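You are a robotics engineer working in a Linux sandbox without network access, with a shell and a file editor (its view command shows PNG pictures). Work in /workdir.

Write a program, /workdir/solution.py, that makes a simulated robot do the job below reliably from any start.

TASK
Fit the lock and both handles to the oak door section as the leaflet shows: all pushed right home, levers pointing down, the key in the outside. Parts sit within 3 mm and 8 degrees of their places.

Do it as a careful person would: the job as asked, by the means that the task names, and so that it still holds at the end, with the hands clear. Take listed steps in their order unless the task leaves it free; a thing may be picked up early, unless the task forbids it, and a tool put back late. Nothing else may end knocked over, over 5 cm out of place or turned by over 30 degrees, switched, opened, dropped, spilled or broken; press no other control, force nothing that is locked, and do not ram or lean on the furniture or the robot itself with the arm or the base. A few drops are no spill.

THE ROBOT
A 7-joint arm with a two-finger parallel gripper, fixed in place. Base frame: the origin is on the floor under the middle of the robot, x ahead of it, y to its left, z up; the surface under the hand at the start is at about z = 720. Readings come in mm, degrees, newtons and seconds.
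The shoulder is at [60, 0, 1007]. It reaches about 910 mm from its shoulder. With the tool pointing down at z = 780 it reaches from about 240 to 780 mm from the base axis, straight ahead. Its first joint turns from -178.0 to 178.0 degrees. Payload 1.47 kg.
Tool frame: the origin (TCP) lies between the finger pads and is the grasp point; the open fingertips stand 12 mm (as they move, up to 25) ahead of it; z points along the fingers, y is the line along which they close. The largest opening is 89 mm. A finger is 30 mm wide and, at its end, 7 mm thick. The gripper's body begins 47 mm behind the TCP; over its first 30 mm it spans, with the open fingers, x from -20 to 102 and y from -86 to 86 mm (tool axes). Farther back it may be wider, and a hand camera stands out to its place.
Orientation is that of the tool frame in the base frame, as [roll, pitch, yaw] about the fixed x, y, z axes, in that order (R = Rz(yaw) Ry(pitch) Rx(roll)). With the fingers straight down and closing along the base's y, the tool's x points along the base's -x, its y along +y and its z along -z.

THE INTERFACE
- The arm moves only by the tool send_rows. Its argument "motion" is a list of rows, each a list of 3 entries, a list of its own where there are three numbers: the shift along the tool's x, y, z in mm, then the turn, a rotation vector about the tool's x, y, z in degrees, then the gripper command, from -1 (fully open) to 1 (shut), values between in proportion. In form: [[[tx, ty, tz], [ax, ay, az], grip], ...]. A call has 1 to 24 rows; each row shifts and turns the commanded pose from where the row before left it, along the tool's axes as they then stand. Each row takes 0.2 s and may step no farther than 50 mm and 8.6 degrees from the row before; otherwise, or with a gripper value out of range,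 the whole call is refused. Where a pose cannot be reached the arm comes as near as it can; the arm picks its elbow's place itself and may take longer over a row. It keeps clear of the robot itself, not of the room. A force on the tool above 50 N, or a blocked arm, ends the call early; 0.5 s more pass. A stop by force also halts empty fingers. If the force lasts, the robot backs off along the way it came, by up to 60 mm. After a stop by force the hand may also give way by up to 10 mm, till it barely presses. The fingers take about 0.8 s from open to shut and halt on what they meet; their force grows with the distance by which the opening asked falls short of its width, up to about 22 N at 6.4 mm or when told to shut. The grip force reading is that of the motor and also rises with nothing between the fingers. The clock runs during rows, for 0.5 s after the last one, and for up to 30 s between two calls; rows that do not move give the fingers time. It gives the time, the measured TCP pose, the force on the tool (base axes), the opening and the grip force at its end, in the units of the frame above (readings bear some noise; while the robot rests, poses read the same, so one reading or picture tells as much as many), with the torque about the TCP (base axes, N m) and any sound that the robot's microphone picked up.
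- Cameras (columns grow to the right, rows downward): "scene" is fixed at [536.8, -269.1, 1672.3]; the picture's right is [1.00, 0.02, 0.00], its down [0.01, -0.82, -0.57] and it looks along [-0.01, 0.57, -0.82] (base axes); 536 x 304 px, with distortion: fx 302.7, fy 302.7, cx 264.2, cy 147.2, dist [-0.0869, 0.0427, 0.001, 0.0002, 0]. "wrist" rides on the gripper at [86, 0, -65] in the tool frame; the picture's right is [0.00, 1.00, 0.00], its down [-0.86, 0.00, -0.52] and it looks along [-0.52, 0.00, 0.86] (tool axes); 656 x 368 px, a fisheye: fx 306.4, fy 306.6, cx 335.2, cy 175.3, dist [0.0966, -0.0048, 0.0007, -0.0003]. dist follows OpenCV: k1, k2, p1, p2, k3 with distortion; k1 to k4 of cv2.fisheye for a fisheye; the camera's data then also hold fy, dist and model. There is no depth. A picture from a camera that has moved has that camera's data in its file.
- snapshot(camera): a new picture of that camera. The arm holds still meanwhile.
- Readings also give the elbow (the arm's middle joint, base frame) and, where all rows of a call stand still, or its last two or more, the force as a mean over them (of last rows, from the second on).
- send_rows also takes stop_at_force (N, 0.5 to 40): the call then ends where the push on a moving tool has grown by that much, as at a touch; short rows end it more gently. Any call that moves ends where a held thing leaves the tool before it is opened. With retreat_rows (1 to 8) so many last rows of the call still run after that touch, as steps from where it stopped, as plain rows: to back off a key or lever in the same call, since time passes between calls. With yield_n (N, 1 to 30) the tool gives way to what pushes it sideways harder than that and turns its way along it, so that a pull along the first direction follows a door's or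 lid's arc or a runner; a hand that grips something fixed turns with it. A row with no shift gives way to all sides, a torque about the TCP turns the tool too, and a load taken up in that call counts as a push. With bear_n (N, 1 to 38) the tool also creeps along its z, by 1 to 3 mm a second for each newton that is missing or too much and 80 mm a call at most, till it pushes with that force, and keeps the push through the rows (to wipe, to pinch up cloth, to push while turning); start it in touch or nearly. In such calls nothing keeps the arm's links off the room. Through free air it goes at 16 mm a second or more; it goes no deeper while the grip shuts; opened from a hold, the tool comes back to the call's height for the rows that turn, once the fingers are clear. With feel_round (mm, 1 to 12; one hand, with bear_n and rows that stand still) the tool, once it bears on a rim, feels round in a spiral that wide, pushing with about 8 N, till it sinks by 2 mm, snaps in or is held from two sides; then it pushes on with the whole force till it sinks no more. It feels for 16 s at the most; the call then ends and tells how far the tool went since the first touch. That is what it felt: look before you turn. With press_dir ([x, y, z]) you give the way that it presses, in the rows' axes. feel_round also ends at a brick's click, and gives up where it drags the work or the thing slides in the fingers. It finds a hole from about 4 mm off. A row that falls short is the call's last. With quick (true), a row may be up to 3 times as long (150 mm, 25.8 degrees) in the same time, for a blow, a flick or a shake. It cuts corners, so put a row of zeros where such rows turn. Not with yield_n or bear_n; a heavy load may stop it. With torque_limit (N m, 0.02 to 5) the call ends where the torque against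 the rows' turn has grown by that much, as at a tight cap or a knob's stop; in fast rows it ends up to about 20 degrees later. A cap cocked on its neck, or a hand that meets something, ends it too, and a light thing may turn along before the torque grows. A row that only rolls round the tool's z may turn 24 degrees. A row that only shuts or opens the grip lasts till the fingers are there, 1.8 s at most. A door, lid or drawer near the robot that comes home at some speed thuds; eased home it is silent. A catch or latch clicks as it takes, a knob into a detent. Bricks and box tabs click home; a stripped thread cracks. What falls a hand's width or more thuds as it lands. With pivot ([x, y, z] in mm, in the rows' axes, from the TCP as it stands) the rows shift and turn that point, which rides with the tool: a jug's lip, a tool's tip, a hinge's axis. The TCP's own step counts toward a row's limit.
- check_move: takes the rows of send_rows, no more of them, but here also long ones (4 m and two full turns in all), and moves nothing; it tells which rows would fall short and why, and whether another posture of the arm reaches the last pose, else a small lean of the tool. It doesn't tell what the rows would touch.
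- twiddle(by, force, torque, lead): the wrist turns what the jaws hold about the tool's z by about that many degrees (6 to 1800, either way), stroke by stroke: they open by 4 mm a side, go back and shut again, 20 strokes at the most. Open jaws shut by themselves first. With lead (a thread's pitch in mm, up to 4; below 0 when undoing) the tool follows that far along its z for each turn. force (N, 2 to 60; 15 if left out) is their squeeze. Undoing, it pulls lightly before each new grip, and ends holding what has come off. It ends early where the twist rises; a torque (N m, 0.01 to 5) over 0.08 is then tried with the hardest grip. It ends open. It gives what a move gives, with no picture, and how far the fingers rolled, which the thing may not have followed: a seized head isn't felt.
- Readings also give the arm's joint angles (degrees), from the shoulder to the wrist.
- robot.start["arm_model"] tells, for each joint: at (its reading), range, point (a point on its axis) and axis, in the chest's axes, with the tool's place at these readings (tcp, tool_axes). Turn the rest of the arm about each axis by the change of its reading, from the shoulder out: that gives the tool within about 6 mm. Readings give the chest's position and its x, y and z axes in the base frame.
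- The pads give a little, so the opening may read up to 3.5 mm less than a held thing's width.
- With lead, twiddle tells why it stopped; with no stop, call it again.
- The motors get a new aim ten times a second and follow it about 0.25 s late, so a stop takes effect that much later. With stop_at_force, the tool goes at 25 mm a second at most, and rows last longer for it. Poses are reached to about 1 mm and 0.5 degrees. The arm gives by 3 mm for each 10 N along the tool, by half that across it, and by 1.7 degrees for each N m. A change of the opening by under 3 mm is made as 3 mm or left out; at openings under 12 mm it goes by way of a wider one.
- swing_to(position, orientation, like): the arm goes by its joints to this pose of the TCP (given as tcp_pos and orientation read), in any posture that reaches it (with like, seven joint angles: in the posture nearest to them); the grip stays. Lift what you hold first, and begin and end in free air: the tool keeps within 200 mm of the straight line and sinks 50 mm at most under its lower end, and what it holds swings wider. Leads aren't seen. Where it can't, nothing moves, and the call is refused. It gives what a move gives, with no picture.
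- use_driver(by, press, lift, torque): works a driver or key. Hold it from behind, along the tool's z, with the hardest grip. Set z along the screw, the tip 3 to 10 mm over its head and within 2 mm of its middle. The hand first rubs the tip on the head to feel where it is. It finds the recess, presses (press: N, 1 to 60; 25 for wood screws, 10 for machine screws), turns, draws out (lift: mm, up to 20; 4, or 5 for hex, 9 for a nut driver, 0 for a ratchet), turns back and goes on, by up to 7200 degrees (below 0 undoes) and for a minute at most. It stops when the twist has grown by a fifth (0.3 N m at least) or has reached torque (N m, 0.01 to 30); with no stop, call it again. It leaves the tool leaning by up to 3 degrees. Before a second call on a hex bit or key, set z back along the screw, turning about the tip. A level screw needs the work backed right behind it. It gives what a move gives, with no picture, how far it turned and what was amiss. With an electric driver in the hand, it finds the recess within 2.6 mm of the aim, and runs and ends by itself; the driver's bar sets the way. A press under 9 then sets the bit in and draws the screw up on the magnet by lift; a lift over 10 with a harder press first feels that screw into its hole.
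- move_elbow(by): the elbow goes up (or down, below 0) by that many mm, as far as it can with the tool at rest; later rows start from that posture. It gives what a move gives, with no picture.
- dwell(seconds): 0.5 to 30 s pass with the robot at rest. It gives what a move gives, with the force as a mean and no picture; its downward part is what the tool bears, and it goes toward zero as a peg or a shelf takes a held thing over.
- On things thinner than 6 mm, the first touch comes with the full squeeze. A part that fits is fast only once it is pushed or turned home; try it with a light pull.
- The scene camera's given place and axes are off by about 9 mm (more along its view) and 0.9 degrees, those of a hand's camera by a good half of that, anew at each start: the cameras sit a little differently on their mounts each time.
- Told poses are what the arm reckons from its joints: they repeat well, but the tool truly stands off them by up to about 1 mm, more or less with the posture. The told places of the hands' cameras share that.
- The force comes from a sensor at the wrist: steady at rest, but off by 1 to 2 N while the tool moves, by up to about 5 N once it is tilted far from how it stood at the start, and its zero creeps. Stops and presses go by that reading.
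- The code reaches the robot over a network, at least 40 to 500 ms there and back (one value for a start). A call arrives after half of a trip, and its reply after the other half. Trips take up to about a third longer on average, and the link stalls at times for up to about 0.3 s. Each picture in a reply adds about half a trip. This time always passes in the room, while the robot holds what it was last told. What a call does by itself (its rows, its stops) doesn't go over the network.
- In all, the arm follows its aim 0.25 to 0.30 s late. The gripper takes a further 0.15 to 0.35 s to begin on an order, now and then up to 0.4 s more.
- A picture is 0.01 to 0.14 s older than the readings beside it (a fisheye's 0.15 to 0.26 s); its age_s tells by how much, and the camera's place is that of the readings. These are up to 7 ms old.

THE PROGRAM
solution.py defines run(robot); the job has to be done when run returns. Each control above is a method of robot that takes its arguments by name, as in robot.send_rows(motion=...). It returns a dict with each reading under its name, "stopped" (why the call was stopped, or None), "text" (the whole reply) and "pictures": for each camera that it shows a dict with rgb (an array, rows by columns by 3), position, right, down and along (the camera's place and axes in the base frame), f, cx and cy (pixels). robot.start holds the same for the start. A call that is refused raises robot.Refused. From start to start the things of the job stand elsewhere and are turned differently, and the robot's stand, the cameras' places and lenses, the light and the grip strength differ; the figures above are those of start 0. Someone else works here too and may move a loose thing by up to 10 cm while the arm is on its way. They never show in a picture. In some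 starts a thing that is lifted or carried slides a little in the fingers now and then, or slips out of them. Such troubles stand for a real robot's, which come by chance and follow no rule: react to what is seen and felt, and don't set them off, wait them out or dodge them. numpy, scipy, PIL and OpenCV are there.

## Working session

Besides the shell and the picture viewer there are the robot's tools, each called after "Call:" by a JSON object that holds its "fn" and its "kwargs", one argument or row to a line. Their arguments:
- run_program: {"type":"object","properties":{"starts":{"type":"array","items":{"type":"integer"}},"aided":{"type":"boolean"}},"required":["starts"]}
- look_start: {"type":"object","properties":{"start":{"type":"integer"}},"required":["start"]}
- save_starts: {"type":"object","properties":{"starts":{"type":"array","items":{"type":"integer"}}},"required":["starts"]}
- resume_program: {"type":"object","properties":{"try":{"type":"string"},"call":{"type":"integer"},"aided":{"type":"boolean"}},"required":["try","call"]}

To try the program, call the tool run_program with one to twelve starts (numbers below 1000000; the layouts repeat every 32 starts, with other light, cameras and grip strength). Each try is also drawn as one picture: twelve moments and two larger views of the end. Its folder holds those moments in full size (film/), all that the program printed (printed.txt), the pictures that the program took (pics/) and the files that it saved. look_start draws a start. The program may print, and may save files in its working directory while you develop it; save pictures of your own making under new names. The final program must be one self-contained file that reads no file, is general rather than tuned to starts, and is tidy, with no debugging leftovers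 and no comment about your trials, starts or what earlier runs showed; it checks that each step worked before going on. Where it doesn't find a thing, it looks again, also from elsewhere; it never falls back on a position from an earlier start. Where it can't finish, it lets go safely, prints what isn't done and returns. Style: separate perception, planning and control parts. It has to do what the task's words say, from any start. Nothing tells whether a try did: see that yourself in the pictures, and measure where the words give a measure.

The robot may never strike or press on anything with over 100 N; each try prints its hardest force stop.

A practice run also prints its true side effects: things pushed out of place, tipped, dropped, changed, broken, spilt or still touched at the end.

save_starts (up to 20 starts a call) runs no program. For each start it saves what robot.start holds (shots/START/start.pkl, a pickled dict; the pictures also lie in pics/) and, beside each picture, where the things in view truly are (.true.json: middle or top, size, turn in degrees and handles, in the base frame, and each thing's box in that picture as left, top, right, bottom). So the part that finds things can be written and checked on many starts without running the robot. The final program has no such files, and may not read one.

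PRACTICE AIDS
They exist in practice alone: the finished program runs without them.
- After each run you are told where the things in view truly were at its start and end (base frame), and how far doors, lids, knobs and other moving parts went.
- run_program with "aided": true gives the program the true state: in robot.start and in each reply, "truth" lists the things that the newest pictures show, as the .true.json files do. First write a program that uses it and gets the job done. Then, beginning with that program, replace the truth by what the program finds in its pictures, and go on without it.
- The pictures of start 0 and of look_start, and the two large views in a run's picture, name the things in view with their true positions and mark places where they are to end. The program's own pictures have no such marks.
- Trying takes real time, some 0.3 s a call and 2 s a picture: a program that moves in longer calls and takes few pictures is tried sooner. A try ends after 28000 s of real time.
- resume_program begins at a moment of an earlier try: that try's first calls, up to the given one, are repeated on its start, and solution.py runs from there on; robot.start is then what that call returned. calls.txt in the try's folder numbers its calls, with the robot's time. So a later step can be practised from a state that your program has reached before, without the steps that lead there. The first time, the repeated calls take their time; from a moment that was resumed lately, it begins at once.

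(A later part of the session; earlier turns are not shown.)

```bash
cd /workdir && cat src/plan.py
```

```text
# =============================================================================
# Planning: free paths, views, and how to move a part
# =============================================================================

ARM_RADIUS = 58.0
APPROACH = 60.0                     # length of the straight way to and from a grip
LEAST_GAP = 0.9
LONGEST_SWING = 50.0                # degrees, of any joint but the last
REGRIP_COST = 3.0
OVERHANG = 6.0                      # of a part's leading end, when it is to touch the door's top


def raised(T, offset):
    """The pose moved by this offset in the base frame."""
    return shift(offset) @ T


def steepness(poses):
    """The angles between the tool's z and straight down."""
    return np.degrees(np.arccos(np.clip(-poses[..., 2, 2], -1, 1)))


def in_steps(A, B, length, angle):
    """Poses from A, left out, to B in even steps that are no larger than these."""
    count = max(1, int(np.ceil(np.max(np.divide(gap_between(A, B), (length, angle))))))
    return [blend(A, B, k / count) for k in range(1, count + 1)]


def runs_to_ends(poses):
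    """For each pose of a path, how far it is along the path from the start and from the end."""
    run = np.cumsum([0] + [np.dot(gap_between(A, B), (1, 1.5)) for A, B in zip(poses, poses[1:])])
    return run, run[-1] - run


def refined(poses, least):
    """The path in steps that shrink to this length towards its ends."""
    room = np.minimum(*runs_to_ends(poses))
    steps = least + 0.3 * np.minimum(room[:-1], room[1:])
    return poses[:1] + [T for A, B, step in zip(poses, poses[1:], steps) for T in in_steps(A, B, step, step / 1.5)]


def nudged(T, way, sideways, upwards, roll):
    """The pose moved across the way, and rolled about it."""
    about = frame(T[:3, 3], Z if abs(way[2]) < 0.7 else T[:3, 1], way)
    return about @ twist((upwards, sideways, 0, 0, 0, roll)) @ inv(about) @ T


class Leg:
    """A piece of a way: tool poses to follow and, if the arm may swing there instead, the posture at its end."""

    def __init__(self, poses, posture=None):
        self.poses, self.posture = poses, posture


class Site:
    """A place for a part on a base, if any, reached straight along way; it meets something from depth short of it on."""

    def __init__(self, local, base=None, way=-Z, depth=0.0, cost=0.0, home=None):
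        self.local, self.base, self.way, self.depth, self.cost, self.home = local, base, way, depth, cost, home

    @property
    def T(self):
        return self.local if self.base is None else self.base.T @ self.local

    @property
    def sideways(self):
        return abs(self.way[2]) < 0.7


class Stance:
    """The tool's pose where it takes or leaves a part, and the way by which the open hand comes or goes.

    A part that is taken comes free by the shift lift; one that is left is still short of its site by short.
    """

    def __init__(self, tool, away, opening, cost):
        self.tool, self.away, self.opening, self.cost, self.lift, self.short = tool, away, opening, cost, None, 0.0


class Move:
    """A part taken with a grip and left at a site, or just anywhere if that is None."""

    def __init__(self, grip, take, site, leave, cost):
        self.grip, self.take, self.site, self.leave, self.cost = grip, take, site, leave, cost


class Planner:
    """Finds ways for the arm among the things of the scene."""

    def __init__(self, kinematics, mount, scene):
        self.kinematics, self.mount, self.scene = kinematics, mount, scene
        column = Shape().prism(arc((0, 0), 80, count=13)[:-1], -270, 80).prism(arc((0, 0), 175, count=13)[:-1], -400, -264)
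        self.body = Thing(column, shift(kinematics.shoulder))

    def obstacles(self, *left_out):
        """All things but these, and the room where a part that was lost up at the door may have stayed."""
        ghosts = [item for item in self.scene.lost if self.scene.at_door(item) and item.centre[2] > self.scene.height + 100]
        return [*self.scene.without(*left_out), *self.scene.walls, *ghosts]

    def postures(self, poses, near=None):
        """Postures for the poses, and whether the arm takes them with ease."""
        q, reached = self.kinematics.inverse(np.array(poses), near)
        return q, reached & (q[:, 1] > -32) & (np.abs(q[:, 2]) < 60) & (q[:, 5] > 12) & (np.abs(q[:, 6]) < 170)

    def gap(self, tool, opening, obstacles, limit, load=None):
        """The least gap, up to limit, from the obstacles and the bench to the hand and its load."""
        hand = Thing(hand_shape(round(opening)), tool)
        for thing in [hand] if load is None else [hand, Thing(load[0], tool @ load[1])]:
            limit = min(limit, apply(thing.T, thing.shape.outline)[:, 2].min() - self.scene.height)
            for obstacle in (*obstacles, self.body):
                limit = thing.clearance(obstacle, limit) if limit > -1 else limit
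        return limit

    def arm_gap(self, q, obstacles, limit):
        """The least gap, up to limit, from the obstacles and the bench to the forearm in these postures."""
        joints = self.kinematics.forward(q)[1].swapaxes(0, 1)
        axis = np.r_[np.linspace(joints[3], joints[5], 9), np.linspace(joints[5], joints[6], 3)].reshape(-1, 3)
        gaps = [obstacle.distance(axis, ARM_RADIUS + limit + 1) for obstacle in obstacles]
        return min(limit, min([axis[:, 2].min() - self.scene.height, *gaps]) - ARM_RADIUS)

    def arm_is_free(self, poses, obstacles):
        q, reached = self.postures(poses)
        return reached.all() and self.arm_gap(q, obstacles, 0) >= 0

    # ---- paths ----

    def route(self, start, posture, goal, opening, obstacles, load=None):
        """Legs that lead freely from start, in this posture, to the goal; None if there are none."""
        end, reached = self.postures([goal])
        for caution in (1, 0.25) if reached[0] else ():
            for tops in self.tops(start, goal, lambda T: self.gap(T, opening, obstacles, 30, load)):
                (first, last), reached = self.kinematics.inverse(tops, np.r_[[posture], end], tuck=(0, 0.3))
                if (reached[0] or gap_between(start, tops[0])[0] < 1) and (self.postures(tops[1:])[1][0] if caution == 1 else reached[1]):
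                    sweep = np.linspace(first, last, int(np.abs(last - first).max() / 4) + 2)
                    rise, descent = [start, *in_steps(start, tops[0], 25, 6)], [tops[1], *in_steps(tops[1], goal, 25, 6)]
                    poses = [*rise, *self.kinematics.forward(sweep)[0][1:-1], *descent]
                    if self.is_free(poses, sweep, opening, obstacles, load, caution):
                        if load is None and len(sweep) > 5:
                            return self.legs(rise, sweep, descent, 10 * caution ** 0.5)
                        return [Leg(refined(poses, 10 * caution ** 0.5)[1:])]
        return None

    def legs(self, rise, sweep, descent, step):
        """A way up, across and down as legs; the sweep is cut into swings so short that they hardly bulge."""
        across = [*self.kinematics.forward(sweep)[0][:-1], descent[0]]
        pieces = np.array_split(np.arange(1, len(sweep)), int(np.abs(sweep[-1] - sweep[0])[:6].max() / LONGEST_SWING) + 1)
        up, down = ([Leg(refined(poses, step)[1:])] if gap_between(poses[0], poses[-1])[0] > 1 else [] for poses in (rise, descent))
        return [*up, *(Leg([across[k] for k in piece], sweep[piece[-1]]) for piece in pieces), *down]

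    def tops(self, start, goal, room):
        """Yield pairs of poses over the start and the goal: right over them, nearer to the robot, and where there is most room."""
        def inward(T, pull):
            outward = (T[:3, 3] - self.kinematics.shoulder) * (1, 1, 0)
            return -np.clip(np.linalg.norm(outward) - 420, 0, pull) * unit(outward)

        def roomiest(T):
            return max((70 * level(angle) for angle in range(0, 360, 45)),
                       key=lambda lean: min(room(raised(T, share * (lean + 200 * Z))) - 25 * share for share in (0.1, 0.2, 0.35, 0.5, 0.7)))

        for pull in (0, 70, 160, None):
            leans = [roomiest(T) if pull is None else inward(T, pull) for T in (start, goal)]
            for height in self.scene.height + np.array([0, 130, 200, 270, 340, 420])[int(gap_between(start, goal)[0] > 100):]:
                yield np.array([raised(T, max(0, height - T[2, 3]) * Z + lean) for T, lean in zip((start, goal), leans)])

    def is_free(self, poses, sweep, opening, obstacles, load, caution):
        """Whether a path keeps clear of everything, the more so the farther it is from its ends."""
        q, reached = self.kinematics.inverse(np.array(poses))
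        reached[0] = True
        if self.arm_gap(np.r_[q[reached], sweep], obstacles, 4) < self.arm_gap(np.r_[q[[0, -1]], sweep[:1]], obstacles, 6) - 2:
            return False
        poses = refined(poses, 4)
        needs = np.clip(0.15 * caution * np.minimum(*runs_to_ends(poses)) - 1, -0.5, 20 * caution ** 0.5)
        order = np.argsort(np.arange(len(poses)) * 0.618 % 1)
        return all(self.gap(poses[k], opening, obstacles, needs[k], load) >= needs[k] for k in order)

    # ---- views ----

    def viewpoint(self, target, side, slant, distance):
        """The tool's pose from which the camera sees the target just clear of the fingers.

        The camera stands towards the heading side from the target, slant degrees off the vertical.
        """
        sight = self.mount.T[:3, :3] @ apply(turn(X, 8), Z)
        T = frame((0, 0, 0), level(side), -Z) @ turn(Y, np.degrees(np.arctan2(-sight[0], sight[2])) - slant)
        return raised(T, target - apply(T, self.mount.T[:3, 3] + distance * sight))

    def views(self, target, options, least_gap=25):
        """Of the options (side, slant, distance), in their order, the tool poses that are reached and free."""
        poses, obstacles = [self.viewpoint(target, *option) for option in options], self.obstacles()
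        for T, q, reached in zip(poses, *self.postures(poses)):
            if reached and self.arm_gap(q, obstacles, self.gap(T, FULL_OPENING, obstacles, least_gap)) >= least_gap:
                yield T

    def one_view_each(self, wishes):
        """For each (target, side, slant, distance) the view asked for, or one much like it."""
        changes = sorted(itertools.product((0, -20, 20), (0, -9, 9, -18, 18)), key=lambda change: np.abs(change) @ (1, 2.1))
        for target, side, slant, distance in wishes:
            yield from itertools.islice(self.views(target, [(side + a, slant + b, distance + 1.5 * abs(b)) for a, b in changes]), 1)

    def door_searches(self):
        """Rounds of views from high over the bench, each with the spots at which the door may stand."""
        base = self.kinematics.shoulder * (1, 1, 0) + BENCH_HEIGHT * Z
        spots = spots_round(base, 700)
        for sides in ((55, 25, -5), (-35, 10, 40, 80), (110, -65)):
            yield self.one_view_each((base + 500 * level(side), side, 2, 500) for side in sides), spots[cdist(spots, [base])[:, 0] > 300]

    def bench_views(self, round_number):
        """Three rows of views along the bench, the last one of what stands behind the door; they differ from round to round."""
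        ahead, stagger = heading(self.scene.foot[:3, 0]), (0, 50, -50)[round_number % 3]
        rows = [(-70, y, 0, 14, 405) for y in (-340, -120, 120, 340)] + [(150, y, 0, -14, 405) for y in (340, 120, -120, -340)]
        rows += [(300, y, 120, -28, 400) for y in (-220, 150) if round_number == 0]
        return self.one_view_each((apply(self.scene.foot, (x - abs(stagger), y + stagger, z)), ahead - stagger / 2, slant, distance)
                                  for x, y, z, slant, distance in rows)

    def door_views(self, sides):
        """Two close views of each of these sides of the door."""
        ahead = heading(self.scene.door.T[:3, 0])
        return self.one_view_each((apply(self.scene.door.T, (x, 30 * side, -50)), ahead + side * swing, slant, distance)
                                  for side in sides for x, swing, slant, distance in ((-10, 115, 32, 235), (10, 62, 50, 215)))

    def wide_views(self, centre):
        ahead = heading(centre - self.kinematics.shoulder)
        return self.one_view_each((centre, ahead + swing, slant, 390) for swing, slant in ((-70, 18), (0, -10), (70, 18)))

    def views_round(self, item, count):
        """Tool poses for close looks at the item from different sides."""
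        options = itertools.product(range(0, 360, 30), (-25, -5, 15, 35), (200, 270))
        points, others = apply(item.T, item.shape.points), self.scene.without(item)
        poses = list(self.views(item.centre, list(options), 35))
        eyes = np.array([apply(T, self.mount.T[:3, 3]) for T in poses]).reshape(-1, 3)
        shown = np.array([1 - np.any([other.hides(eye, points) for other in others], 0).mean() for eye in eyes])
        worth, chosen = 3 * shown - np.linalg.norm(eyes - item.centre, axis=1) / 200 - steepness(np.reshape(poses, (-1, 4, 4))) / 100, []
        for _ in range(min(count, len(poses))):
            spread = cdist(unit(eyes - item.centre), unit(eyes[chosen] - item.centre)).min(1, initial=0.9)
            chosen.append(np.argmax(worth + 2 * spread))
        return sorted((poses[k] for k in chosen), key=lambda T: wrap(heading(T[:, 0]) - heading(item.centre)))

    # ---- moving parts ----

    def stance(self, tool, part, width, openings, obstacles):
        """The best way for the open hand to or from a part that it holds with the tool at this pose."""
        def room(T, opening, limit):
            return Thing(hand_shape(round(opening)), T).clearance(part, self.gap(T, opening, obstacles, limit)) if limit > LEAST_GAP else 0

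        tight, best = self.gap(tool, width, obstacles, 4), None
        aways = [(-tool[:3, 2], 0), (Z, 0.05), *((tool[:3, :3] @ unit(lean - 4.5 * Z), 0.6) for lean in (X, -X, Y, -Y))]
        for opening in np.minimum(openings, FULL_OPENING):
            near = room(tool, opening, tight)
            for away, cost in aways if near > LEAST_GAP else ():
                poses, gap = [raised(tool, length * away) for length in (0, 8, 20, 38, APPROACH)], near
                cost += (openings[0] - opening) / 30
                if best is None or cost + (4 - gap) / 2.5 < best.cost - 0.04:
                    for T in poses[1:]:
                        gap = room(T, opening, gap)
                    cost += (4 - gap) / 2.5
                    if gap > LEAST_GAP and (best is None or cost < best.cost) and self.arm_is_free(poses[::4], obstacles):
                        best = Stance(tool, away, opening, cost)
        return best

    def lifts(self, part, obstacles):
        """The shifts by which the part comes free: straight up, and aslant."""
        def room(way):
            return min(Thing(part.shape, raised(part.T, way)).clearance(other, 0) for other in obstacles)

        least, up = room(0 * Z) - 1.5, self.scene.lift_needed(part) * Z
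        ways = [up] + [up + lean * level(angle + turn_by) for lean in (15, 60) for turn_by in (0, 45) for angle in range(0, 360, 90)]
< truncated lines 267-296 >
...up[:, 2] * fingertip(widths) - np.abs(up[:, 0]) * PAD_HALF - np.abs(up[:, 1]) * (widths / 2 + 7.5)
        clear = tools[:, 2, 3] + np.minimum(tips, (up @ corners.T).min(1)) > self.scene.height + LEAST_GAP
        wrist = tools[:, 2, 3] - WRIST_LENGTH * up[:, 2] - self.scene.height
        return np.where(clear & (steepness(tools) < 100), (steepness(tools) / 45) ** 2 + (130 - wrist).clip(0) / 20, np.inf)

    def grips(self, part):
        """The part's grips, but for those much like the ones that have just failed."""
        return [grip for grip in FITTINGS[part.kind].grips
                if all(np.trace(grip.tool.T[:3, :3] @ failed.tool[:3, :3]) < 2.85 for failed in part.failed[-2:])]

    def grip_costs(self, part, grips):
        tools, widths = np.array([grip.tool for grip in grips]), np.array([grip.width for grip in grips])
        return np.array([grip.cost for grip in grips]) + (0 if part is None else self.strain(part.T @ tools, widths))

    def pairs(self, part, sites, grips, take):
        """Yield (least cost, site, grip) for all that the arm reaches, the cheapest first; the part is None if it is held."""
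        costs = self.grip_costs(part, grips)
        grips, costs = list(itertools.compress(grips, np.isfinite(costs))), costs[np.isfinite(costs)]
        tools, widths = np.reshape([grip.tool for grip in grips], (-1, 4, 4)), np.array([grip.width for grip in grips])
        ends = np.array([site.T @ tools for site in sites])
        costs = np.array([costs + site.cost + self.strain(poses, widths) for site, poses in zip(sites, ends)])
        costs[np.einsum("sgij,j,si->sg", ends[..., :3, :3], self.mount.T[:3, 3], [site.way for site in sites]) > 20] = np.inf
        order = np.transpose(np.unravel_index(np.argsort(costs, None)[:np.isfinite(costs).sum()], costs.shape))
        possible, known = np.ones(len(grips), bool), np.full(len(grips), part is None)
        while len(order := order[possible[order[:, 1]]]):
            new = np.unique(order[:100, 1][~known[order[:100, 1]]])
            if len(new):
                possible[new], known[new] = self.postures(part.T @ tools[new])[1], True
                continue
            batch, order = order[:100], order[100:]
            for s, k in batch[self.postures(ends[batch[:, 0], batch[:, 1]])[1]]:
                possible[k] = part is None or take(grips[k]) is not None
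                yield costs[s, k], sites[s], grips[k] if possible[k] else None

    def best_move(self, part, sites, grips, obstacles, held, rivals, onward=lambda site: 0):
        """The cheapest of the first few ways to bring the part to one of the sites; onward tells the cost from a site on."""
        lifts = [] if held else self.lifts(part, obstacles)
        take = lru_cache(None)(lambda grip: None if held else self.taking(part, grip, lifts, obstacles))
        moves, rests, pairs = [], {}, self.pairs(None if held else part, sites, grips, take) if sites and grips else ()
        for cost, site, grip in itertools.islice(pairs, 2500 if rivals == 1 else 12000):
            if len(moves) >= rivals or len(rests) > 24:
                break
            if grip and np.isfinite(rests.get(site, 0)):
                leave = self.leaving(part.kind, grip, site, obstacles)
                if leave and site not in rests:
                    rests[site] = onward(site)
                if leave and np.isfinite(rests[site]):
                    moves.append(Move(grip, take(grip), site, leave, cost + leave.cost + rests[site] + (0 if held else take(grip).cost)))
        return min(moves, key=lambda move: move.cost, default=None)

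    def homes(self, kind):
        """The sites in the door that still lack a part of this kind."""
        door, taken = self.scene.door, [item.home for item in self.scene.of(kind)]
        return [Site(home @ twin, door, sign * (door.T @ home)[:3, :3] @ kind.entry, FITTINGS[kind].depth, home=k)
                for k, home in enumerate(self.scene.homes(kind)) if k not in taken
                for twin in kind.twins for sign in (1, -1)[:1 + kind.through]]

    def entered(self, part):
        """The home that the part has begun to go into, or None."""
        return next((site.home for site in self.homes(part.kind) if np.all(np.less(gap_between(site.T, part.T), (site.depth, 6)))), None)

    def vacant(self, part, sites):
        others = [other for other in self.scene.without(part) if other.kind in PARTS + LEAFLETS and other.home is None]
        return [site for site in sites if all(Thing(part.shape, site.T).clearance(other, 6) >= 6 for other in others)]

    def bench_sites(self, part, attitudes):
        """Sites at free spots of the bench; the later spots and attitudes count for less."""
        return self.vacant(part, [Site(shift(spot) @ T, cost=0.1 * n + 0.3 * (k // 2))
                                  for n, spot in enumerate(self.scene.free_spots(part, 3))
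                                  for k, attitude in enumerate(attitudes) for T in resting(part.shape, [attitude], 30)])

    def stations(self, part):
        """Sites where the part can be set down to be taken anew, this time as it has to be held."""
        kind, sites = part.kind, []
        if kind in (PLATE, ROSE):
            return self.bench_sites(part, [turn(Y, roll) @ twin for roll in (0, -20, 20, -40, 40) for twin in kind.twins])
        if kind not in (LOCK, LEVER):
            return self.open_sites(part)
        for board in self.scene.of(*BOARDS):
            sites += [Site(T, board, depth=58 if kind is LEVER else 28) for T in board.kind.holders.get(kind, ())]
        if kind is LOCK and not self.scene.fitted():
            sites += [Site(shift(0, 0, 6.5) @ turn(Z, a) @ turn(X, b) @ shift(0, 0, 35), self.scene.door, cost=1.0)
                      for a in (0, 180) for b in (-90, 90)]
        return self.vacant(part, sites)

    def open_sites(self, part):
        """Sites where the part would lie much as it does now, but with room all round."""
        attitudes = {tuple(T[2].round(2) + 0): T for T in (attitude @ twin for attitude in part.kind.attitudes for twin in part.kind.twins)}
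        return self.bench_sites(part, sorted(attitudes.values(), key=lambda T: -T[2, :3] @ part.T[2, :3])[:2])

    def next_move(self, part, grip=None, stops=2, at=None):
        """The part's next move on its way into the door, with so many stops at most; None if there is none.

        grip is the one in which it is held by now; at is a pose for a rough plan from there.
        """
        held, start, obstacles = grip is not None, part if at is None else Item(part.kind, at), self.obstacles(part)
        grips, rough = [grip] if held else self.grips(start), at is not None
        move = self.best_move(start, self.vacant(part, self.homes(part.kind)), [grip for grip in grips if grip.exact], obstacles, held, 1 if rough else 30)
        for later, sites in enumerate((self.stations, self.open_sites)[:stops]):
            def onward(site):
                rest = self.next_move(part, None, later, site.T)
                return np.inf if rest is None else rest.cost + REGRIP_COST

            if move is None or move.cost > (2 * later + 1) * (REGRIP_COST + 2):
                detour = self.best_move(start, sites(part), grips, obstacles, held, 1 if rough else (8, 2)[later], onward)
                move = min(filter(None, (move, detour)), key=lambda move: move.cost, default=None)
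        return move

    def carry_on(self, part, grip, move):
        """The move as planned, with the grip as it has turned out; failing that, a new one."""
        obstacles = self.obstacles(part)
        return self.best_move(part, [move.site], [grip], obstacles, True, 1) or self.next_move(part, grip)

    def clearing(self, part, way=0 * Z):
        """A move that merely takes the part, once shifted this way, with any grip that serves; None if there is none."""
        grips, obstacles, part = self.grips(part), self.obstacles(part), Item(part.kind, raised(part.T, way))
        costs, lifts = self.grip_costs(part, grips), self.lifts(part, obstacles)
        order = np.argsort(costs)[:np.isfinite(costs).sum()]
        for k in order[self.postures([part.T @ grips[k].tool for k in order])[1]] if len(order) else ():
            if take := self.taking(part, grips[k], lifts, obstacles):
                return Move(grips[k], take, None, None, costs[k])
        return None

    def parking(self, part, grip, in_doubt):
        """A move that leaves the held part where it stands or lies securely, or None."""
        sites = self.open_sites(part) + ([] if in_doubt else self.stations(part))
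        return self.best_move(part, sites, [grip], self.obstacles(part), True, 8)

    def ways_out(self, part):
        """Level shifts by which the part can slide to where it has more room; first those after which it can be taken."""
        obstacles, outline, middle = self.obstacles(part), apply(part.T, part.shape.outline[::3]), part.centre
        walls = np.concatenate([apply(other.T, other.shape.outline) for other in obstacles])
        walls = walls[walls[:, 2] > outline[:, 2].min() + 3]
        least = min(part.clearance(other, 0) for other in obstacles) - 1

        def worth(way):
            gaps = cdist((outline + way)[:, :2], walls[:, :2]) - 0.15 * (walls[:, 2] - middle[2]).clip(0)
            room = min(gaps.min(), 30) + min(self.scene.inland(middle + way) - 80, 0)
            return room - 0.1 * np.linalg.norm(way) - 0.3 * max(0, abs(np.linalg.norm((middle + way)[:2]) - 530) - 170)

        ways = sorted((length * level(angle) for length in (25, 45, 80, 120) for angle in range(0, 360, 20)), key=worth, reverse=True)
        farthest = max(720, np.linalg.norm(middle[:2]))
        free = (way for way in ways if np.linalg.norm((middle + way)[:2]) < farthest
                and all(Thing(part.shape, raised(part.T, share * way + Z)).clearance(other, 0) >= least
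                        for share in (0.1, 0.25, 0.5, 0.75, 1) for other in obstacles))
        return sorted(itertools.islice(free, 20), key=lambda way: self.clearing(part, way) is None)

    def nudges(self, part, ways, on_top):
        """Yield (tool pose, shift) for pushing the part one of these ways with the shut fingers, or for dragging it by its top."""
        obstacles, spheres = self.obstacles(part), part.shape.spheres
        middle = apply(part.T, spheres[np.argmax(spheres[:, 3]), :3]) * (1, 1, 0)
        outline, headings = apply(part.T, part.shape.outline), []
        leans = [-Z, *(lean * level(heading(middle) + angle) - Z for lean in (0.3, 0.7) for angle in range(0, 360, 45))]
        for way in ways:
            ahead, aside = unit(way), np.cross(Z, unit(way))
            if any(ahead @ earlier > 0.8 for earlier in headings):
                continue
            lane = outline[np.abs((outline - middle) @ aside) < PAD_HALF]
            rear, low, top = ((lane - middle) @ ahead).min(), lane[:, 2].min(), lane[:, 2].max()
            tips = ([middle + offset + top * Z for offset in (0 * Z, 7 * ahead, 7 * aside, -7 * aside)] if on_top else
                    [middle + (rear - back) * ahead + height * Z for height in np.linspace(low + 2, top - 4, 3) for back in (10, 18)])
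            starts = [frame(tip - fingertip(0) * unit(lean), x, lean) for tip in tips for lean in leans for x in (aside, -aside, ahead, -ahead)]
            starts, shove = [raised(T, (PAD_HALF * abs(T[2, 0]) + 7.5 * abs(T[2, 1])) * Z) for T in starts], way + 8 * (not on_top) * ahead
            for T in itertools.compress(starts, self.postures(starts)[1] & self.postures([raised(T, shove) for T in starts])[1]):
                poses = [raised(T, offset) for offset in (0 * Z, shove / 2, shove, 25 * Z, APPROACH * Z, shove + APPROACH * Z)]
                if (all(self.gap(P, 0, obstacles, 1) >= 1 for P in poses) and self.arm_is_free(poses[::2], obstacles)
                        and (on_top or all(Thing(hand_shape(0), P).clearance(part, 1) >= 1 for P in (T, poses[3])))):
                    headings.append(ahead)
                    yield T, shove
                    break

    def over_free_spots(self, part, held, opening):
        """Poses of the tool that hold the part a little over free spots of the bench, first those from which it has the least to fall."""
        def lowest(T):
            return apply(T @ held, part.shape.outline)[:, 2].min()

        leans = [turn(X, 180) @ turn(Y, angle) for angle in (0, -20, 20, -40, 40, -60, 60)]
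        leans = [T for T in leans if apply(T, hand_shape(round(opening + 12)).outline)[:, 2].min() > lowest(T) + 3] or leans[:1]
        leans.sort(key=lambda T: apply(T @ held, part.shape.centre)[2] - lowest(T) + steepness(T) / 6)
        for lean, spot, swing in itertools.product(leans, self.scene.free_spots(part, 3), (0, 60, -60, 120, -120)):
            T = turn(Z, heading(spot) + swing) @ lean
            T = raised(T, spot - np.r_[apply(T @ held, part.shape.centre)[:2], lowest(T)])
            if self.arm_is_free([T], self.obstacles(part)):
                yield raised(T, APPROACH * Z)

    def soundings(self, kind, site):
        """Poses of the part with its leading end, or each peg in turn, on the door's top; with each, the point that touches."""
        fitting, door = FITTINGS[kind], self.scene.door.T
        up, across = door[:3, 2], np.cross(site.way, door[:3, 2])
        for side in (-1, 1) if fitting.pegs else (0,):
            foot = side * fitting.pegs * across - OVERHANG / 2 * site.way
            point = apply(inv(site.T), site.T[:3, 3] + fitting.front * site.way - fitting.sole * up + foot)
            T = nudged(site.T, site.way, 0, 0, 8 * side)
            yield raised(T, door[:3, 3] + (OVERHANG - 22) * site.way + foot - apply(T, point)), point

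    def pushing(self, part, way):
        """The opening, and the tool's poses over, before and at the end of a push that brings the part home.

        A lever hangs on the spindle so that it would take that along; a push that rises lifts it free.
        """
        fitting, home, slack = FITTINGS[part.kind], self.scene.home_of(part), self.scene.slack(part)
        back = apply(home, fitting.back * (1, np.sign(way @ home[:3, 1]) if part.kind.through else 1, 1))
        tip, run = fingertip(fitting.straddle), max((home - part.T)[:3, 3] @ way, 0) + (4 if part.kind is LEVER else 8)
        if part.kind is LOCK:
            end = frame(back + tip * Z, home[:3, 0] + home[:3, 1], -Z)
        else:
            end = frame(back - PAD_HALF * way + (tip - 5) * Z, -way, -Z)
        rise = 0.15 if self.scene.unfitted(LEVER) else min(1.5, 20 / run)
        course = way + (part.kind is LEVER and not slack) * rise * Z
        start, beyond = raised(end, -run * course), 0 if slack or part.kind.through or part.kind is KEY else 3
        return fitting.straddle, raised(start, 45 * Z), start, raised(end, (beyond - slack) * course)
```

```bash
cd /workdir && cat src/scene.py
```

```text
# =============================================================================
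# Perception: what stands where
# =============================================================================

BENCH_HEIGHT = 720.0                # roughly; the door's foot tells it better
SURE = 0.38                         # the least support with which a thing counts as seen
PLAIN = 0.5                         # with more, there is no need to look for a better pose
WEAK = 0.3                          # will do for a part for which there is nothing better
GONE = 0.28                         # with less, a thing is no longer there
FAINT = 0.25                        # likewise, of the support by its edges just where they should be
HOME_TOLERANCE = 1.5
MOST_SLACK = 2.1
SPINDLE_PLAY = 2.3                  # degrees, in the lock's hub
GAUGE_LENGTHS = 0, -3, 3, -7, 7, -12, 12, -20, 20
SEATED = (2, 2, 0.4, 3, 3, 4)        # how far a part in a holder may be from where the holder has it
BENCH_CELL = 10.0
BENCH_RADIUS = 600.0                # the parts lie this near the door
SLIPS = [(0, 0, 0), (0, 4, 0), (0, 9, 0), (4, 0, 0), (-4, 0, 0), (0, 0, 9), (0, 0, -9)]     # along, across, round
LONGEST_SLIDE = 9.0, 14.0           # in the fingers, that pictures still follow
REACH = 930.0                       # nothing farther from the base axis can be picked up


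def best_of(items):
    return max(items, key=lambda item: item.support, default=None)


class Scene:
    """The door, the bench top, the things that have been found, and those that were where they no longer are."""

    def __init__(self):
        self.door, self.items, self.bench, self.walls = None, [], np.zeros((0, 3)), []
        self.rim, self.lost, self.refuted = None, [], []

    def without(self, *items):
        return [item for item in self.items if item not in items]

    def of(self, *kinds):
        return [item for item in self.items if item.kind in kinds]

    @property
    def foot(self):
        """The door's frame, lowered to the bench."""
        return self.door.T @ shift(0, 0, -DOOR_HEIGHT)

    @property
    def height(self):
        return BENCH_HEIGHT if self.door is None else self.foot[2, 3]

    def fitted(self):
        return [item for item in self.items if item.home is not None]

    def inland(self, points):
        """How far the points lie within the bench's rim."""
        return -(points[..., :2] @ self.rim[:, :2].T + self.rim[:, 2]).max(-1)

    def over_bench(self, item):
        return item.kind not in PARTS or self.inland(item.centre) > -item.shape.radius / 2

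    def in_holder(self, part):
        return any(part.clearance(board, 0) < -2.5 for board in self.of(*BOARDS))

    def at_door(self, item):
        return item.clearance(self.door, 30) < 30

    def neighbours(self, part, gap):
        """The loose parts, out of their holders, that lie this near to the part; the nearest first."""
        loose = [other for other in self.without(part) if other.kind in PARTS and other.home is None and not self.in_holder(other)]
        return sorted((other for other in loose if part.clearance(other, gap) < gap), key=lambda other: part.clearance(other, gap))

    def lift_needed(self, part):
        """How far the part has to rise to be well clear of what it sits in."""
        least = 45 + max(0, self.height - apply(part.T, part.shape.outline)[:, 2].min())
        return next((rise for rise in (least, 75, 100) if all(Thing(part.shape, shift(0, 0, rise - 12) @ part.T).clearance(base, 0) > -2.5
                                                              for base in self.of(DOOR, *BOARDS))), least)

    def free_spots(self, part, count):
        """Points of the bench, apart from each other, with the most room round them for the part."""
        points = self.bench[np.abs(np.linalg.norm(self.bench[:, :2], axis=1) - 550) < 190][::5]
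        radius = np.linalg.norm(points[:, :2], axis=1)
        room = np.min([cdist(points[:, :2], apply(item.T, item.shape.outline[::3])[:, :2]).min(1) for item in self.without(part)], 0)
        bare = (cdist(points, self.bench) < part.shape.radius + 25).sum(1) * BENCH_CELL ** 2 / (np.pi * (part.shape.radius + 25) ** 2)
        worth = np.minimum(room, part.shape.radius + 70) + 200 * bare + 0.6 * np.minimum(self.inland(points), 140) - 0.25 * np.abs(radius - 520)
        spots = []
        for _ in range(count):
            spots.append(np.r_[points[np.argmax(worth), :2], self.height])
            worth[np.linalg.norm(points - spots[-1], axis=1) < 90] = -np.inf
        return spots

    def weigh(self, item, pictures, others, give=None):
        """Fit the item to the pictures that show it best, and note their support; give starts with the item's y, levelled."""
        large = item.shape.radius > 150
        views = best_pictures(item.centre[None], pictures, others, 8 if large else 5)[0]
        if views:
            fit([item], views, others, give or ((20, 20, 6, 1, 1, 10) if large else (10, 10, 4, 8, 8, 12)),
                (12, 6, 3) if large else (8, 4, 2.5), frame(item.centre, item.T[:3, 1] + 1e-6 * X, Z))
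        item.support = support(item, views, others) * min(1, 0.6 + 0.2 * len(views)) if views else 0.0
        return item

    def polish(self, item, pictures, others, give=None):
        """Weigh the item, and its look-alike poses too; it takes the best of them."""
        self.weigh(item, pictures, others, give)
        apart = [other for other in others if item.clearance(other, 0) > -4]
        for _ in range(3):
            least = 0 if self.sunk(item) else item.support + 0.01
            rivals = [self.weigh(Item(item.kind, item.T @ doubt), pictures, others, give) for doubt in item.kind.doubts]
            rival = best_of(rival for rival in rivals if rival.support > least and self.has_room(rival, apart))
            if rival is None:
                break
            item.T, item.support = rival.T, rival.support
        return item

    def worth(self, item):
        """The item's support, less for each failed move, and for each time that a close look has shown no such thing there."""
        refutals = sum(other.kind is item.kind and np.linalg.norm(other.centre - item.centre) < 8 for other in self.refuted)
        return item.support - 0.12 * refutals - 0.05 * item.setbacks

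    def seek(self, kind, spots, pictures, others, tumbled=False):
        """The best borne out thing of this kind near the spots that is clear of the others, or None."""
        for picture in pictures:
            picture.explain(others, self.of(DOOR, *BOARDS) if tumbled else ())
        poses = search(kind.shape, kind.tumbles if tumbled else kind.rests, spots, pictures, others, 40 * tumbled)
        guesses, found = filter(self.over_bench, (Item(kind, T) for T in poses)), []
        for _ in range(4 if kind in PARTS else 1):
            batch = [self.weigh(item, pictures, others) for item in itertools.islice(guesses, 24)]
            found = sorted(found + [item for item in batch if self.has_room(item, others)], key=self.worth, reverse=True)
            if found and self.worth(found[0]) > SURE + 0.05:
                break
        found = [self.polish(item, pictures, others) for item in found[:4] if self.worth(item) > self.worth(found[0]) - 0.1]
        return max((item for item in found if self.has_room(item, others)), key=self.worth, default=None)

    def seek_part(self, kind, pictures, centre, radius, others, tumbled):
        """The best borne out part of this kind round the centre: at rest on the level, or else, if asked, in any attitude."""
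        found = self.seek(kind, self.resting_spots(centre, radius), pictures, others)
        if tumbled and (found is None or self.worth(found) < PLAIN):
            rival = self.seek(kind, self.odd_spots(centre, radius, others), pictures, others, True)
            if rival is not None and self.worth(rival) > max(SURE, 0 if found is None else self.worth(found) + 0.05):
                return rival
        return found

    def settle(self, part):
        """Put a part that is seen to all but touch the bench right onto it."""
        gap = apply(part.T, part.shape.outline)[:, 2].min() - self.height
        if part.home is None and -5 < gap < 2:
            part.T = shift(0, 0, -gap) @ part.T

    def sunk(self, item):
        """Whether it is a part that would reach into the bench, or into the slab of a board or of the door."""
        if item.kind not in PARTS:
            return False
        points = apply(item.T, item.shape.outline)
        points = points[(np.linalg.norm(points - item.centre, axis=1) < 45) & (self.inland(points) > 0)]
        over = [np.all(np.abs(apply(inv(base.T), points)[:, :2]) < base.shape.solids[0].corners.max(0)[:2] - 6, 1)
                for base in self.of(DOOR, *BOARDS)]
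        return np.any(points[:, 2] < self.height + BOARD_THICKNESS * np.any(over, 0) - 5)

    def has_room(self, item, others):
        cores = apply(item.T, item.shape.spheres[:, :3])
        return not self.sunk(item) and all(item.clearance(other, 0) > -6 and (other.kind is not item.kind or other.distance(cores, 0) > -2)
                                           for other in others)

    def find_door(self, spots, pictures):
        door = self.seek(DOOR, spots, pictures, [])
        if door is not None and door.support > 0.25:
            self.door, self.items = door, [door]
        return self.door is not None

    def calibrate(self, pictures):
        """Fix the door's pose and the camera's place on the hand together."""
        for _ in range(2):
            self.polish(self.door, pictures, [])
            fit([self.door], pictures, [], (10, 10, 10, 1, 1, 5), (10, 6, 4, 2.5, 2), mount_give=(6, 6, 6, 1, 1, 1))
        self.door.support = support(self.door, pictures)

    def map_bench(self, pictures):
        """Find the points round the door where the pictures show bare bench top."""
        steps = np.arange(-700, 701, BENCH_CELL)
        local = np.array([(a, b, 0) for a, b in itertools.product(steps, steps)])
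        points = apply(self.foot, local)
        tones = np.array([np.where(picture.visible(points, self.items)[:, None],
                                   picture.sample(picture.project(points)[None])[0], np.nan) for picture in pictures])
        hues = np.dstack([np.log(tones[..., :1] + 15) / 15, tones[..., 1:] / (tones[..., :1] + 15)])
        usual = np.nanmedian(hues[:, self.door.shape.solids[0].distance(local - DOOR_HEIGHT * Z) < 60], (0, 1))
        votes = (np.abs(hues - usual).max(2) < 0.06).sum(0)
        bare = (votes > 0.6 * np.isfinite(tones[..., 0]).sum(0)).reshape(len(steps), -1).astype(np.uint8)
        bare = cv2.morphologyEx(bare, cv2.MORPH_OPEN, np.ones((3, 3)))
        patches = cv2.connectedComponents(cv2.dilate(bare, np.ones((5, 5))))[1] * bare
        self.bench = np.unique(np.r_[self.bench, points[patches.ravel() == np.bincount(patches[patches > 0]).argmax()]], axis=0)
        self.put_up_walls()

    def put_up_walls(self):
        """Note the bench's rim, and bar the room beside it, which hasn't been looked at."""
        self.rim, local = ConvexHull(self.bench[:, :2]).equations, apply(inv(self.foot), self.bench)
        self.walls = [Thing(Shape().box(local[:, 0].min() + 100, 600, y, y + side * 60, 0, 600, edges=False), self.foot)
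                      for side, y in ((-1, local[:, 1].min() - 80), (1, local[:, 1].max() + 80))]

    def resting_spots(self, centre, radius):
        """Spots round the centre, on the bench and on the boards, near which a part could lie."""
        spots = spots_round(np.r_[centre[:2], self.foot[2, 3]], radius)
        spots = spots[np.linalg.norm(spots[:, :2], axis=1) < REACH]
        on_bench = np.array([np.any(np.abs(self.bench - spot).max(1) < CELL) for spot in spots])
        on_board = np.array([any(board.distance(spot[None], CELL) < CELL / 2 for board in self.of(DOOR, *BOARDS)) for spot in spots])
        return np.r_[spots[on_bench], spots[on_board] + BOARD_THICKNESS * Z]

    def odd_spots(self, centre, radius, others):
        """Spots round the centre near which a part could lean on one of the others, or lie on top of it."""
        beside = [spot for spot in self.resting_spots(centre, radius) if any(other.distance(spot[None] + 5 * Z, 70) < 70 for other in others)]
        tops = np.concatenate([apply(thing.T, thing.shape.ledges) for thing in self.of(DOOR, *BOARDS)])
        near = np.linalg.norm((tops - centre)[:, :2], axis=1) < radius
        return np.r_[np.reshape(beside, (-1, 3)), tops[near & (tops[:, 2] > self.height + 14)]]

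    def to_beat(self, kind):
        """The worth of the least borne out among as many things of this kind as there should be; zero if there are too few."""
        worths = sorted((max(self.worth(item), 0.1) if item.home is None else 1.0 for item in self.of(kind)), reverse=True)
        return [*worths, 0, 0][max(1, len(kind.homes)) - 1]

    def lacks(self, kind):
        return self.to_beat(kind) == 0

    def unfitted(self, kind):
        """How many homes of this kind are still empty."""
        return len(kind.homes) - sum(item.kind is kind for item in self.fitted())

    def missing(self):
        return [kind for kind in BOARDS + LEAFLETS + PARTS if self.to_beat(kind) < GONE]

    def keep(self, item, least=SURE):
        if item is not None and self.worth(item) > least:
            self.items.append(item)
        return item in self.items

    def forget(self, item):
        self.items.remove(item)
        self.lost.append(item)

    def find_missing(self, pictures, centre, radius, tumbled=False):
        """Search these pictures for boards, leaflets, parts in their holders, loose parts, and better rivals to doubtful ones."""
        spots = spots_round(np.r_[centre[:2], self.height], radius + 100)
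        for kinds, least in ((BOARDS, SURE), (LEAFLETS, PLAIN)):
            while self.keep(best_of(filter(None, (self.seek(kind, spots, pictures, self.items) for kind in filter(self.lacks, kinds)))), least):
                pass
        if not len(self.bench):
            self.map_bench(pictures)
        for board, kind in ((board, kind) for board in self.of(*BOARDS) for kind in board.kind.holders if self.to_beat(kind) < PLAIN):
            self.find_in_holder(board, kind, pictures, self.to_beat(kind))
        for kind in PARTS:
            while self.lacks(kind) and self.keep(self.seek_part(kind, pictures, centre, radius, self.items, tumbled), WEAK):
                pass
        for kind in PARTS:
            while 0 < (bar := self.to_beat(kind)) < PLAIN and self.keep(
                    self.seek_part(kind, pictures, centre, radius, self.items, tumbled and bar < GONE), max(SURE, bar + 0.02)):
                pass

    def find_in_holder(self, board, kind, pictures, least):
        """Whether the pictures show a part in the board's holder for this kind that wasn't known to be there."""
        held = [self.weigh(Item(kind, board.T @ T), pictures, self.items, SEATED) for T in board.kind.holders[kind]]
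        best = self.polish(best_of(held), pictures, self.items, SEATED)
        return self.has_room(best, self.without(board)) and self.keep(best, max(SURE, least))

    def find_hanging(self, part, pictures):
        """See whether a part that was lost on its way into the door has stayed in it; the lock may have stuck aslant."""
        found = []
        if part.home is not None and self.lacks(part.kind):
            self.gauge(part, pictures)
            part.support = support(part, pictures, self.items)
            found.append(part)
        for tilt, rise in itertools.product((-36, -24, -12, 12, 24, 36), (0, 15, 30)) if part.kind is LOCK and self.lacks(LOCK) else ():
            stuck = Item(LOCK, self.door.T @ shift(0, 0, rise + 1.4 * abs(tilt) - 37) @ turn(Y, tilt) @ shift(0, 0, 37))
            fit([stuck], pictures, self.items, (8, 1, 8, 1, 6, 1), (16, 8, 4, 2.5), stuck.T)
            stuck.support = support(stuck, pictures, self.items) - 0.05
            found.append(stuck)
        self.keep(best_of(found), SURE if part.kind.through else PLAIN - 0.05)

    def reconsider(self, part, pictures):
        """Give a part that is in doubt a pose that the pictures bear out clearly better; whether it is of its kind at all."""
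        others = self.without(part)
        if part.setbacks or part.support < SURE + 0.05:
            rival = self.seek_part(part.kind, pictures, part.centre, CELL, others, True)
            if rival is not None and rival.support > part.support + 0.06:
                part.T, part.support = rival.T, rival.support
        if part.kind in LOOK_ALIKES:
            kind, step = LOOK_ALIKES[part.kind]
            rival = self.polish(Item(kind, part.T @ step), pictures, others)
            if rival.support > part.support + 0.06 and self.unfitted(kind):
                self.items = [*others, rival]
        return part in self.items

    def shows(self, item, pictures, share):
        """In how many of the pictures this share of the item is in view."""
        points, count = apply(item.T, item.shape.points), 0
        for picture in pictures:
            front = points[~item.hides(picture.eye, points)]
            near = np.linalg.norm(item.centre - picture.eye) < 550
            count += near and picture.visible(front, self.without(item)).mean() > share
        return count

    def refit(self, item, pictures):
        """Fit a loose thing anew; a part is taken to rest level unless the pictures clearly say otherwise."""
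        kind, others = item.kind, self.without(item)
        if kind not in PARTS:
            return self.polish(item, pictures, others, (4, 4, 1.5, 0.3, 0.3, 2))
        free = self.polish(Item(kind, item.T), pictures, others, (4, 4, 3, 6, 6, 6))
        flat = best_of(self.polish(Item(kind, T), pictures, others, (4, 4, 1, 6 if kind.wheel and abs(T[2, 1]) < 0.1 else 0.1, 0.1, 6))
                       for T in kind.levelled(item.T) + kind.levelled(free.T))
        best = flat if flat is not None and flat.support > free.support - 0.05 else free
        item.T, item.support = best.T, best.support
        self.settle(item)
        return item

    def review(self, pictures, centre, radius):
        """Fit the loose things near the centre to new pictures, and forget those that are gone."""
        for item in self.of(*BOARDS, *LEAFLETS) + self.of(*PARTS):
            near = item.home is None and item.distance(centre[None], radius) < radius
            views = best_pictures(item.centre[None], pictures, self.without(item), 8)[0] if near else []
            before = Item(item.kind, item.T)
            if self.shows(item, views, 0.6 if item.kind in PARTS else 0.4) >= 2 and self.refit(item, views).support < GONE:
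                self.forget(item)
                self.refuted.append(before)

    def confirm(self, part, picture):
        """Fit a part that is about to be taken to a close picture; whether it is still there."""
        seen = Item(part.kind, part.T)
        fit([seen], [picture], self.without(part), (0.7, 0.7, 0.3, 0.2, 0.2, 0.4), (8, 4, 2.5))
        there = edge_support(seen, [picture], self.without(part)) > FAINT
        part.T = seen.T if there else part.T
        return there

    def register(self, picture, base):
        """Correct the picture's tool pose by the door or a board in it, and return that pose."""
        if base is not None:
            items = [base, *self.fitted()] if base is self.door else [base]
            body = [Thing(item.shape, item.T) for item in items]
            give = (0.8, 0.8, 0.8, 0.12, 0.12, 0.12) if base is self.door else (1.5, 1.5, 0.8, 0.15, 0.15, 0.4)
            fit(body, [picture], self.without(*items), give, (6, 3, 2), shift(picture.tool[:3, 3]))
            picture.move_to(base.T @ inv(body[0].T) @ picture.tool)
        return picture.tool

    def homes(self, kind):
        """The kind's homes in the door's frame. A spindle that bears just one lever tips within its play."""
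        levers, hub = [item.home for item in self.fitted() if item.kind is LEVER], SPINDLE.homes[0]
        tilt = SPINDLE_PLAY * (levers.count(0) - levers.count(1)) * (kind in (SPINDLE, LEVER))
        return [hub @ turn(X, tilt) @ inv(hub) @ home for home in kind.homes]

    def home_of(self, part):
        return self.door.T @ self.homes(part.kind)[part.home]

    def target(self, part, site, picture):
        """The part's pose at the site, moved sideways along with what it goes on or into, as the picture shows that."""
        for anchor in self.of(part.kind.anchor) if site.home is not None else ():
            end = anchor.shape.outline[:, 1].max() * -np.sign(site.way @ anchor.T[:3, 1]) * Y
            seen, sideways = Thing(anchor.shape, anchor.T), self.door.T[:3, 0]
            give = (0.2, 0.5, 0.1, 1.0, 0.1, 1.0) if anchor.kind is SPINDLE else (0.3, 0.5, 0.1, 0.1, 0.1, 0.1)
            fit([seen], [picture], self.without(anchor), give, (4, 2), anchor.T)
            offset = apply(seen.T, end) - apply(self.home_of(anchor), end)
            return shift((offset @ sideways) * sideways + (part.kind is KEY) * (offset @ site.way) * site.way) @ site.T
        return site.T

    def place(self, part, site, short):
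        """Note that the part stands so far short of the site. Once all of a kind are fitted, any more were seen amiss."""
        part.home = site.home
        part.T = shift(-short * site.way) @ (site.T if site.home is None else self.home_of(part))
        if not self.unfitted(part.kind):
            self.items = [item for item in self.items if item.kind is not part.kind or item.home is not None]

    def sides_of(self, way):
        """The door's sides, -1 outside and 1 inside, that show a part which went in this way."""
        return (1,) if way @ self.door.T[:3, 1] < -0.5 else (-1,)

    def way_home(self, part):
        """The direction from a part in the door towards its home."""
        axis = self.home_of(part)[:3, :3] @ part.kind.entry
        return -axis if part.kind.through and (self.home_of(part) - part.T)[:3, 3] @ axis < 0 else axis

    def shortfall(self, part):
        return (self.home_of(part) - part.T)[:3, 3] @ self.way_home(part)

    def slack(self, part):
        """How far from home the part is best left: two levers that move as one with the spindle share a small gap."""
        shares = [self.shortfall(lever) / 2 for lever in self.fitted() if lever.kind is part.kind is LEVER]
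        return sum(shares) if len(shares) == 2 and 0.6 < sum(shares) < MOST_SLACK else 0.0

    def gauge(self, part, pictures):
        """See how far a part in the door stands from its home."""
        home, others, entry = self.home_of(part), self.without(part), part.kind.entry
        rivals = [Item(part.kind, part.T)] + [Item(part.kind, home @ shift(length * entry)) for length in GAUGE_LENGTHS]
        swing = (2, 1.5, 1) if part.kind is LEVER else (0.3, 0.3, 0.3)
        for rival in rivals:
            fit([rival], pictures, others, np.r_[0.3 + 2.5 * np.abs(entry), swing], (6, 3, 2), rival.T)
            rival.support = edge_support(rival, pictures, others) + 0.02 * (rival is rivals[0])
        best = best_of(rivals)
        part.T, part.support = home @ shift((apply(inv(home), best.T[:3, 3]) @ entry) * entry), best.support

    def inspect(self, pictures):
        """Gauge the parts in the door that the pictures show, and forget those that have come off; those that aren't home."""
        for picture in pictures:
            self.register(picture, self.door)
        gauged = []
        for part in self.fitted():
            if self.shows(part, pictures, 0.04 if part.kind.through else 0.15):
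                self.gauge(part, pictures)
                if part.support < FAINT and part.kind not in (LOCK, CYLINDER, SPINDLE) and self.shows(part, pictures, 0.3):
                    self.forget(part)
                else:
                    gauged.append(part)
        return [part for part in gauged if self.shortfall(part) > max(HOME_TOLERANCE, self.slack(part) + 0.6)]


class Load:
    """A part between the pads. Its pose in the tool frame follows from where it lay and from the pictures since.

    A touch is the tool's pose when a point of the part met the door's top. After a long slide its pose is in doubt.
    """

    def __init__(self, part, grip, tool):
        self.part, self.contact, self.exact = part, grip.contact, grip.exact
        self.held = self.guess = grip.contact.seated(inv(tool) @ part.T)
        self.views, self.touches, self.supports, self.in_doubt = [], [], [], False

    def fitted(self, T, slip, views, give, reaches):
        line = T[:3, :3] @ self.contact.line
        about = frame(apply(T, self.contact.point), line, np.cross(line, Y))
        item = Item(self.part.kind, about @ twist((slip[0], 0, slip[1], 0, slip[2], 0)) @ inv(about) @ T)
        fit([item], views, [], give, reaches, about)
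        item.support = edge_support(item, views[-1:])
        return item

    def see(self, view):
        """Take in a new picture, given in the tool frame."""
        earlier, roll = self.views[-3:], 0.1 if self.contact.flat or self.part.kind is ROSE else 1.0
        seen = self.fitted(self.guess, SLIPS[0], [*earlier, view], (0.5, 0.2, 0.3, roll, 0.3, 0.2), (5, 3, 2))
        self.views = [*earlier, view]
        if earlier:
            slid = best_of(self.fitted(seen.T, slip, [view], (3, 0.2, 3, 4 * roll, 6, 0.2), (12, 6, 3, 2)) for slip in SLIPS)
            gain, loss = slid.support - seen.support, edge_support(seen, earlier) - edge_support(slid, earlier)
            if gain >= 0.04 and gain + loss >= 0.16:
                slide = gap_between(*(item.T @ shift(self.contact.point) for item in (seen, slid)))
                self.in_doubt |= bool(np.any(np.greater(slide, LONGEST_SLIDE)))
                seen, self.guess, self.views, self.touches = slid, slid.T, [view], []
        self.held = seen.T
        self.supports.append(seen.support)
        self.in_doubt |= seen.support < 0.48 * np.mean(self.supports[:2])
```

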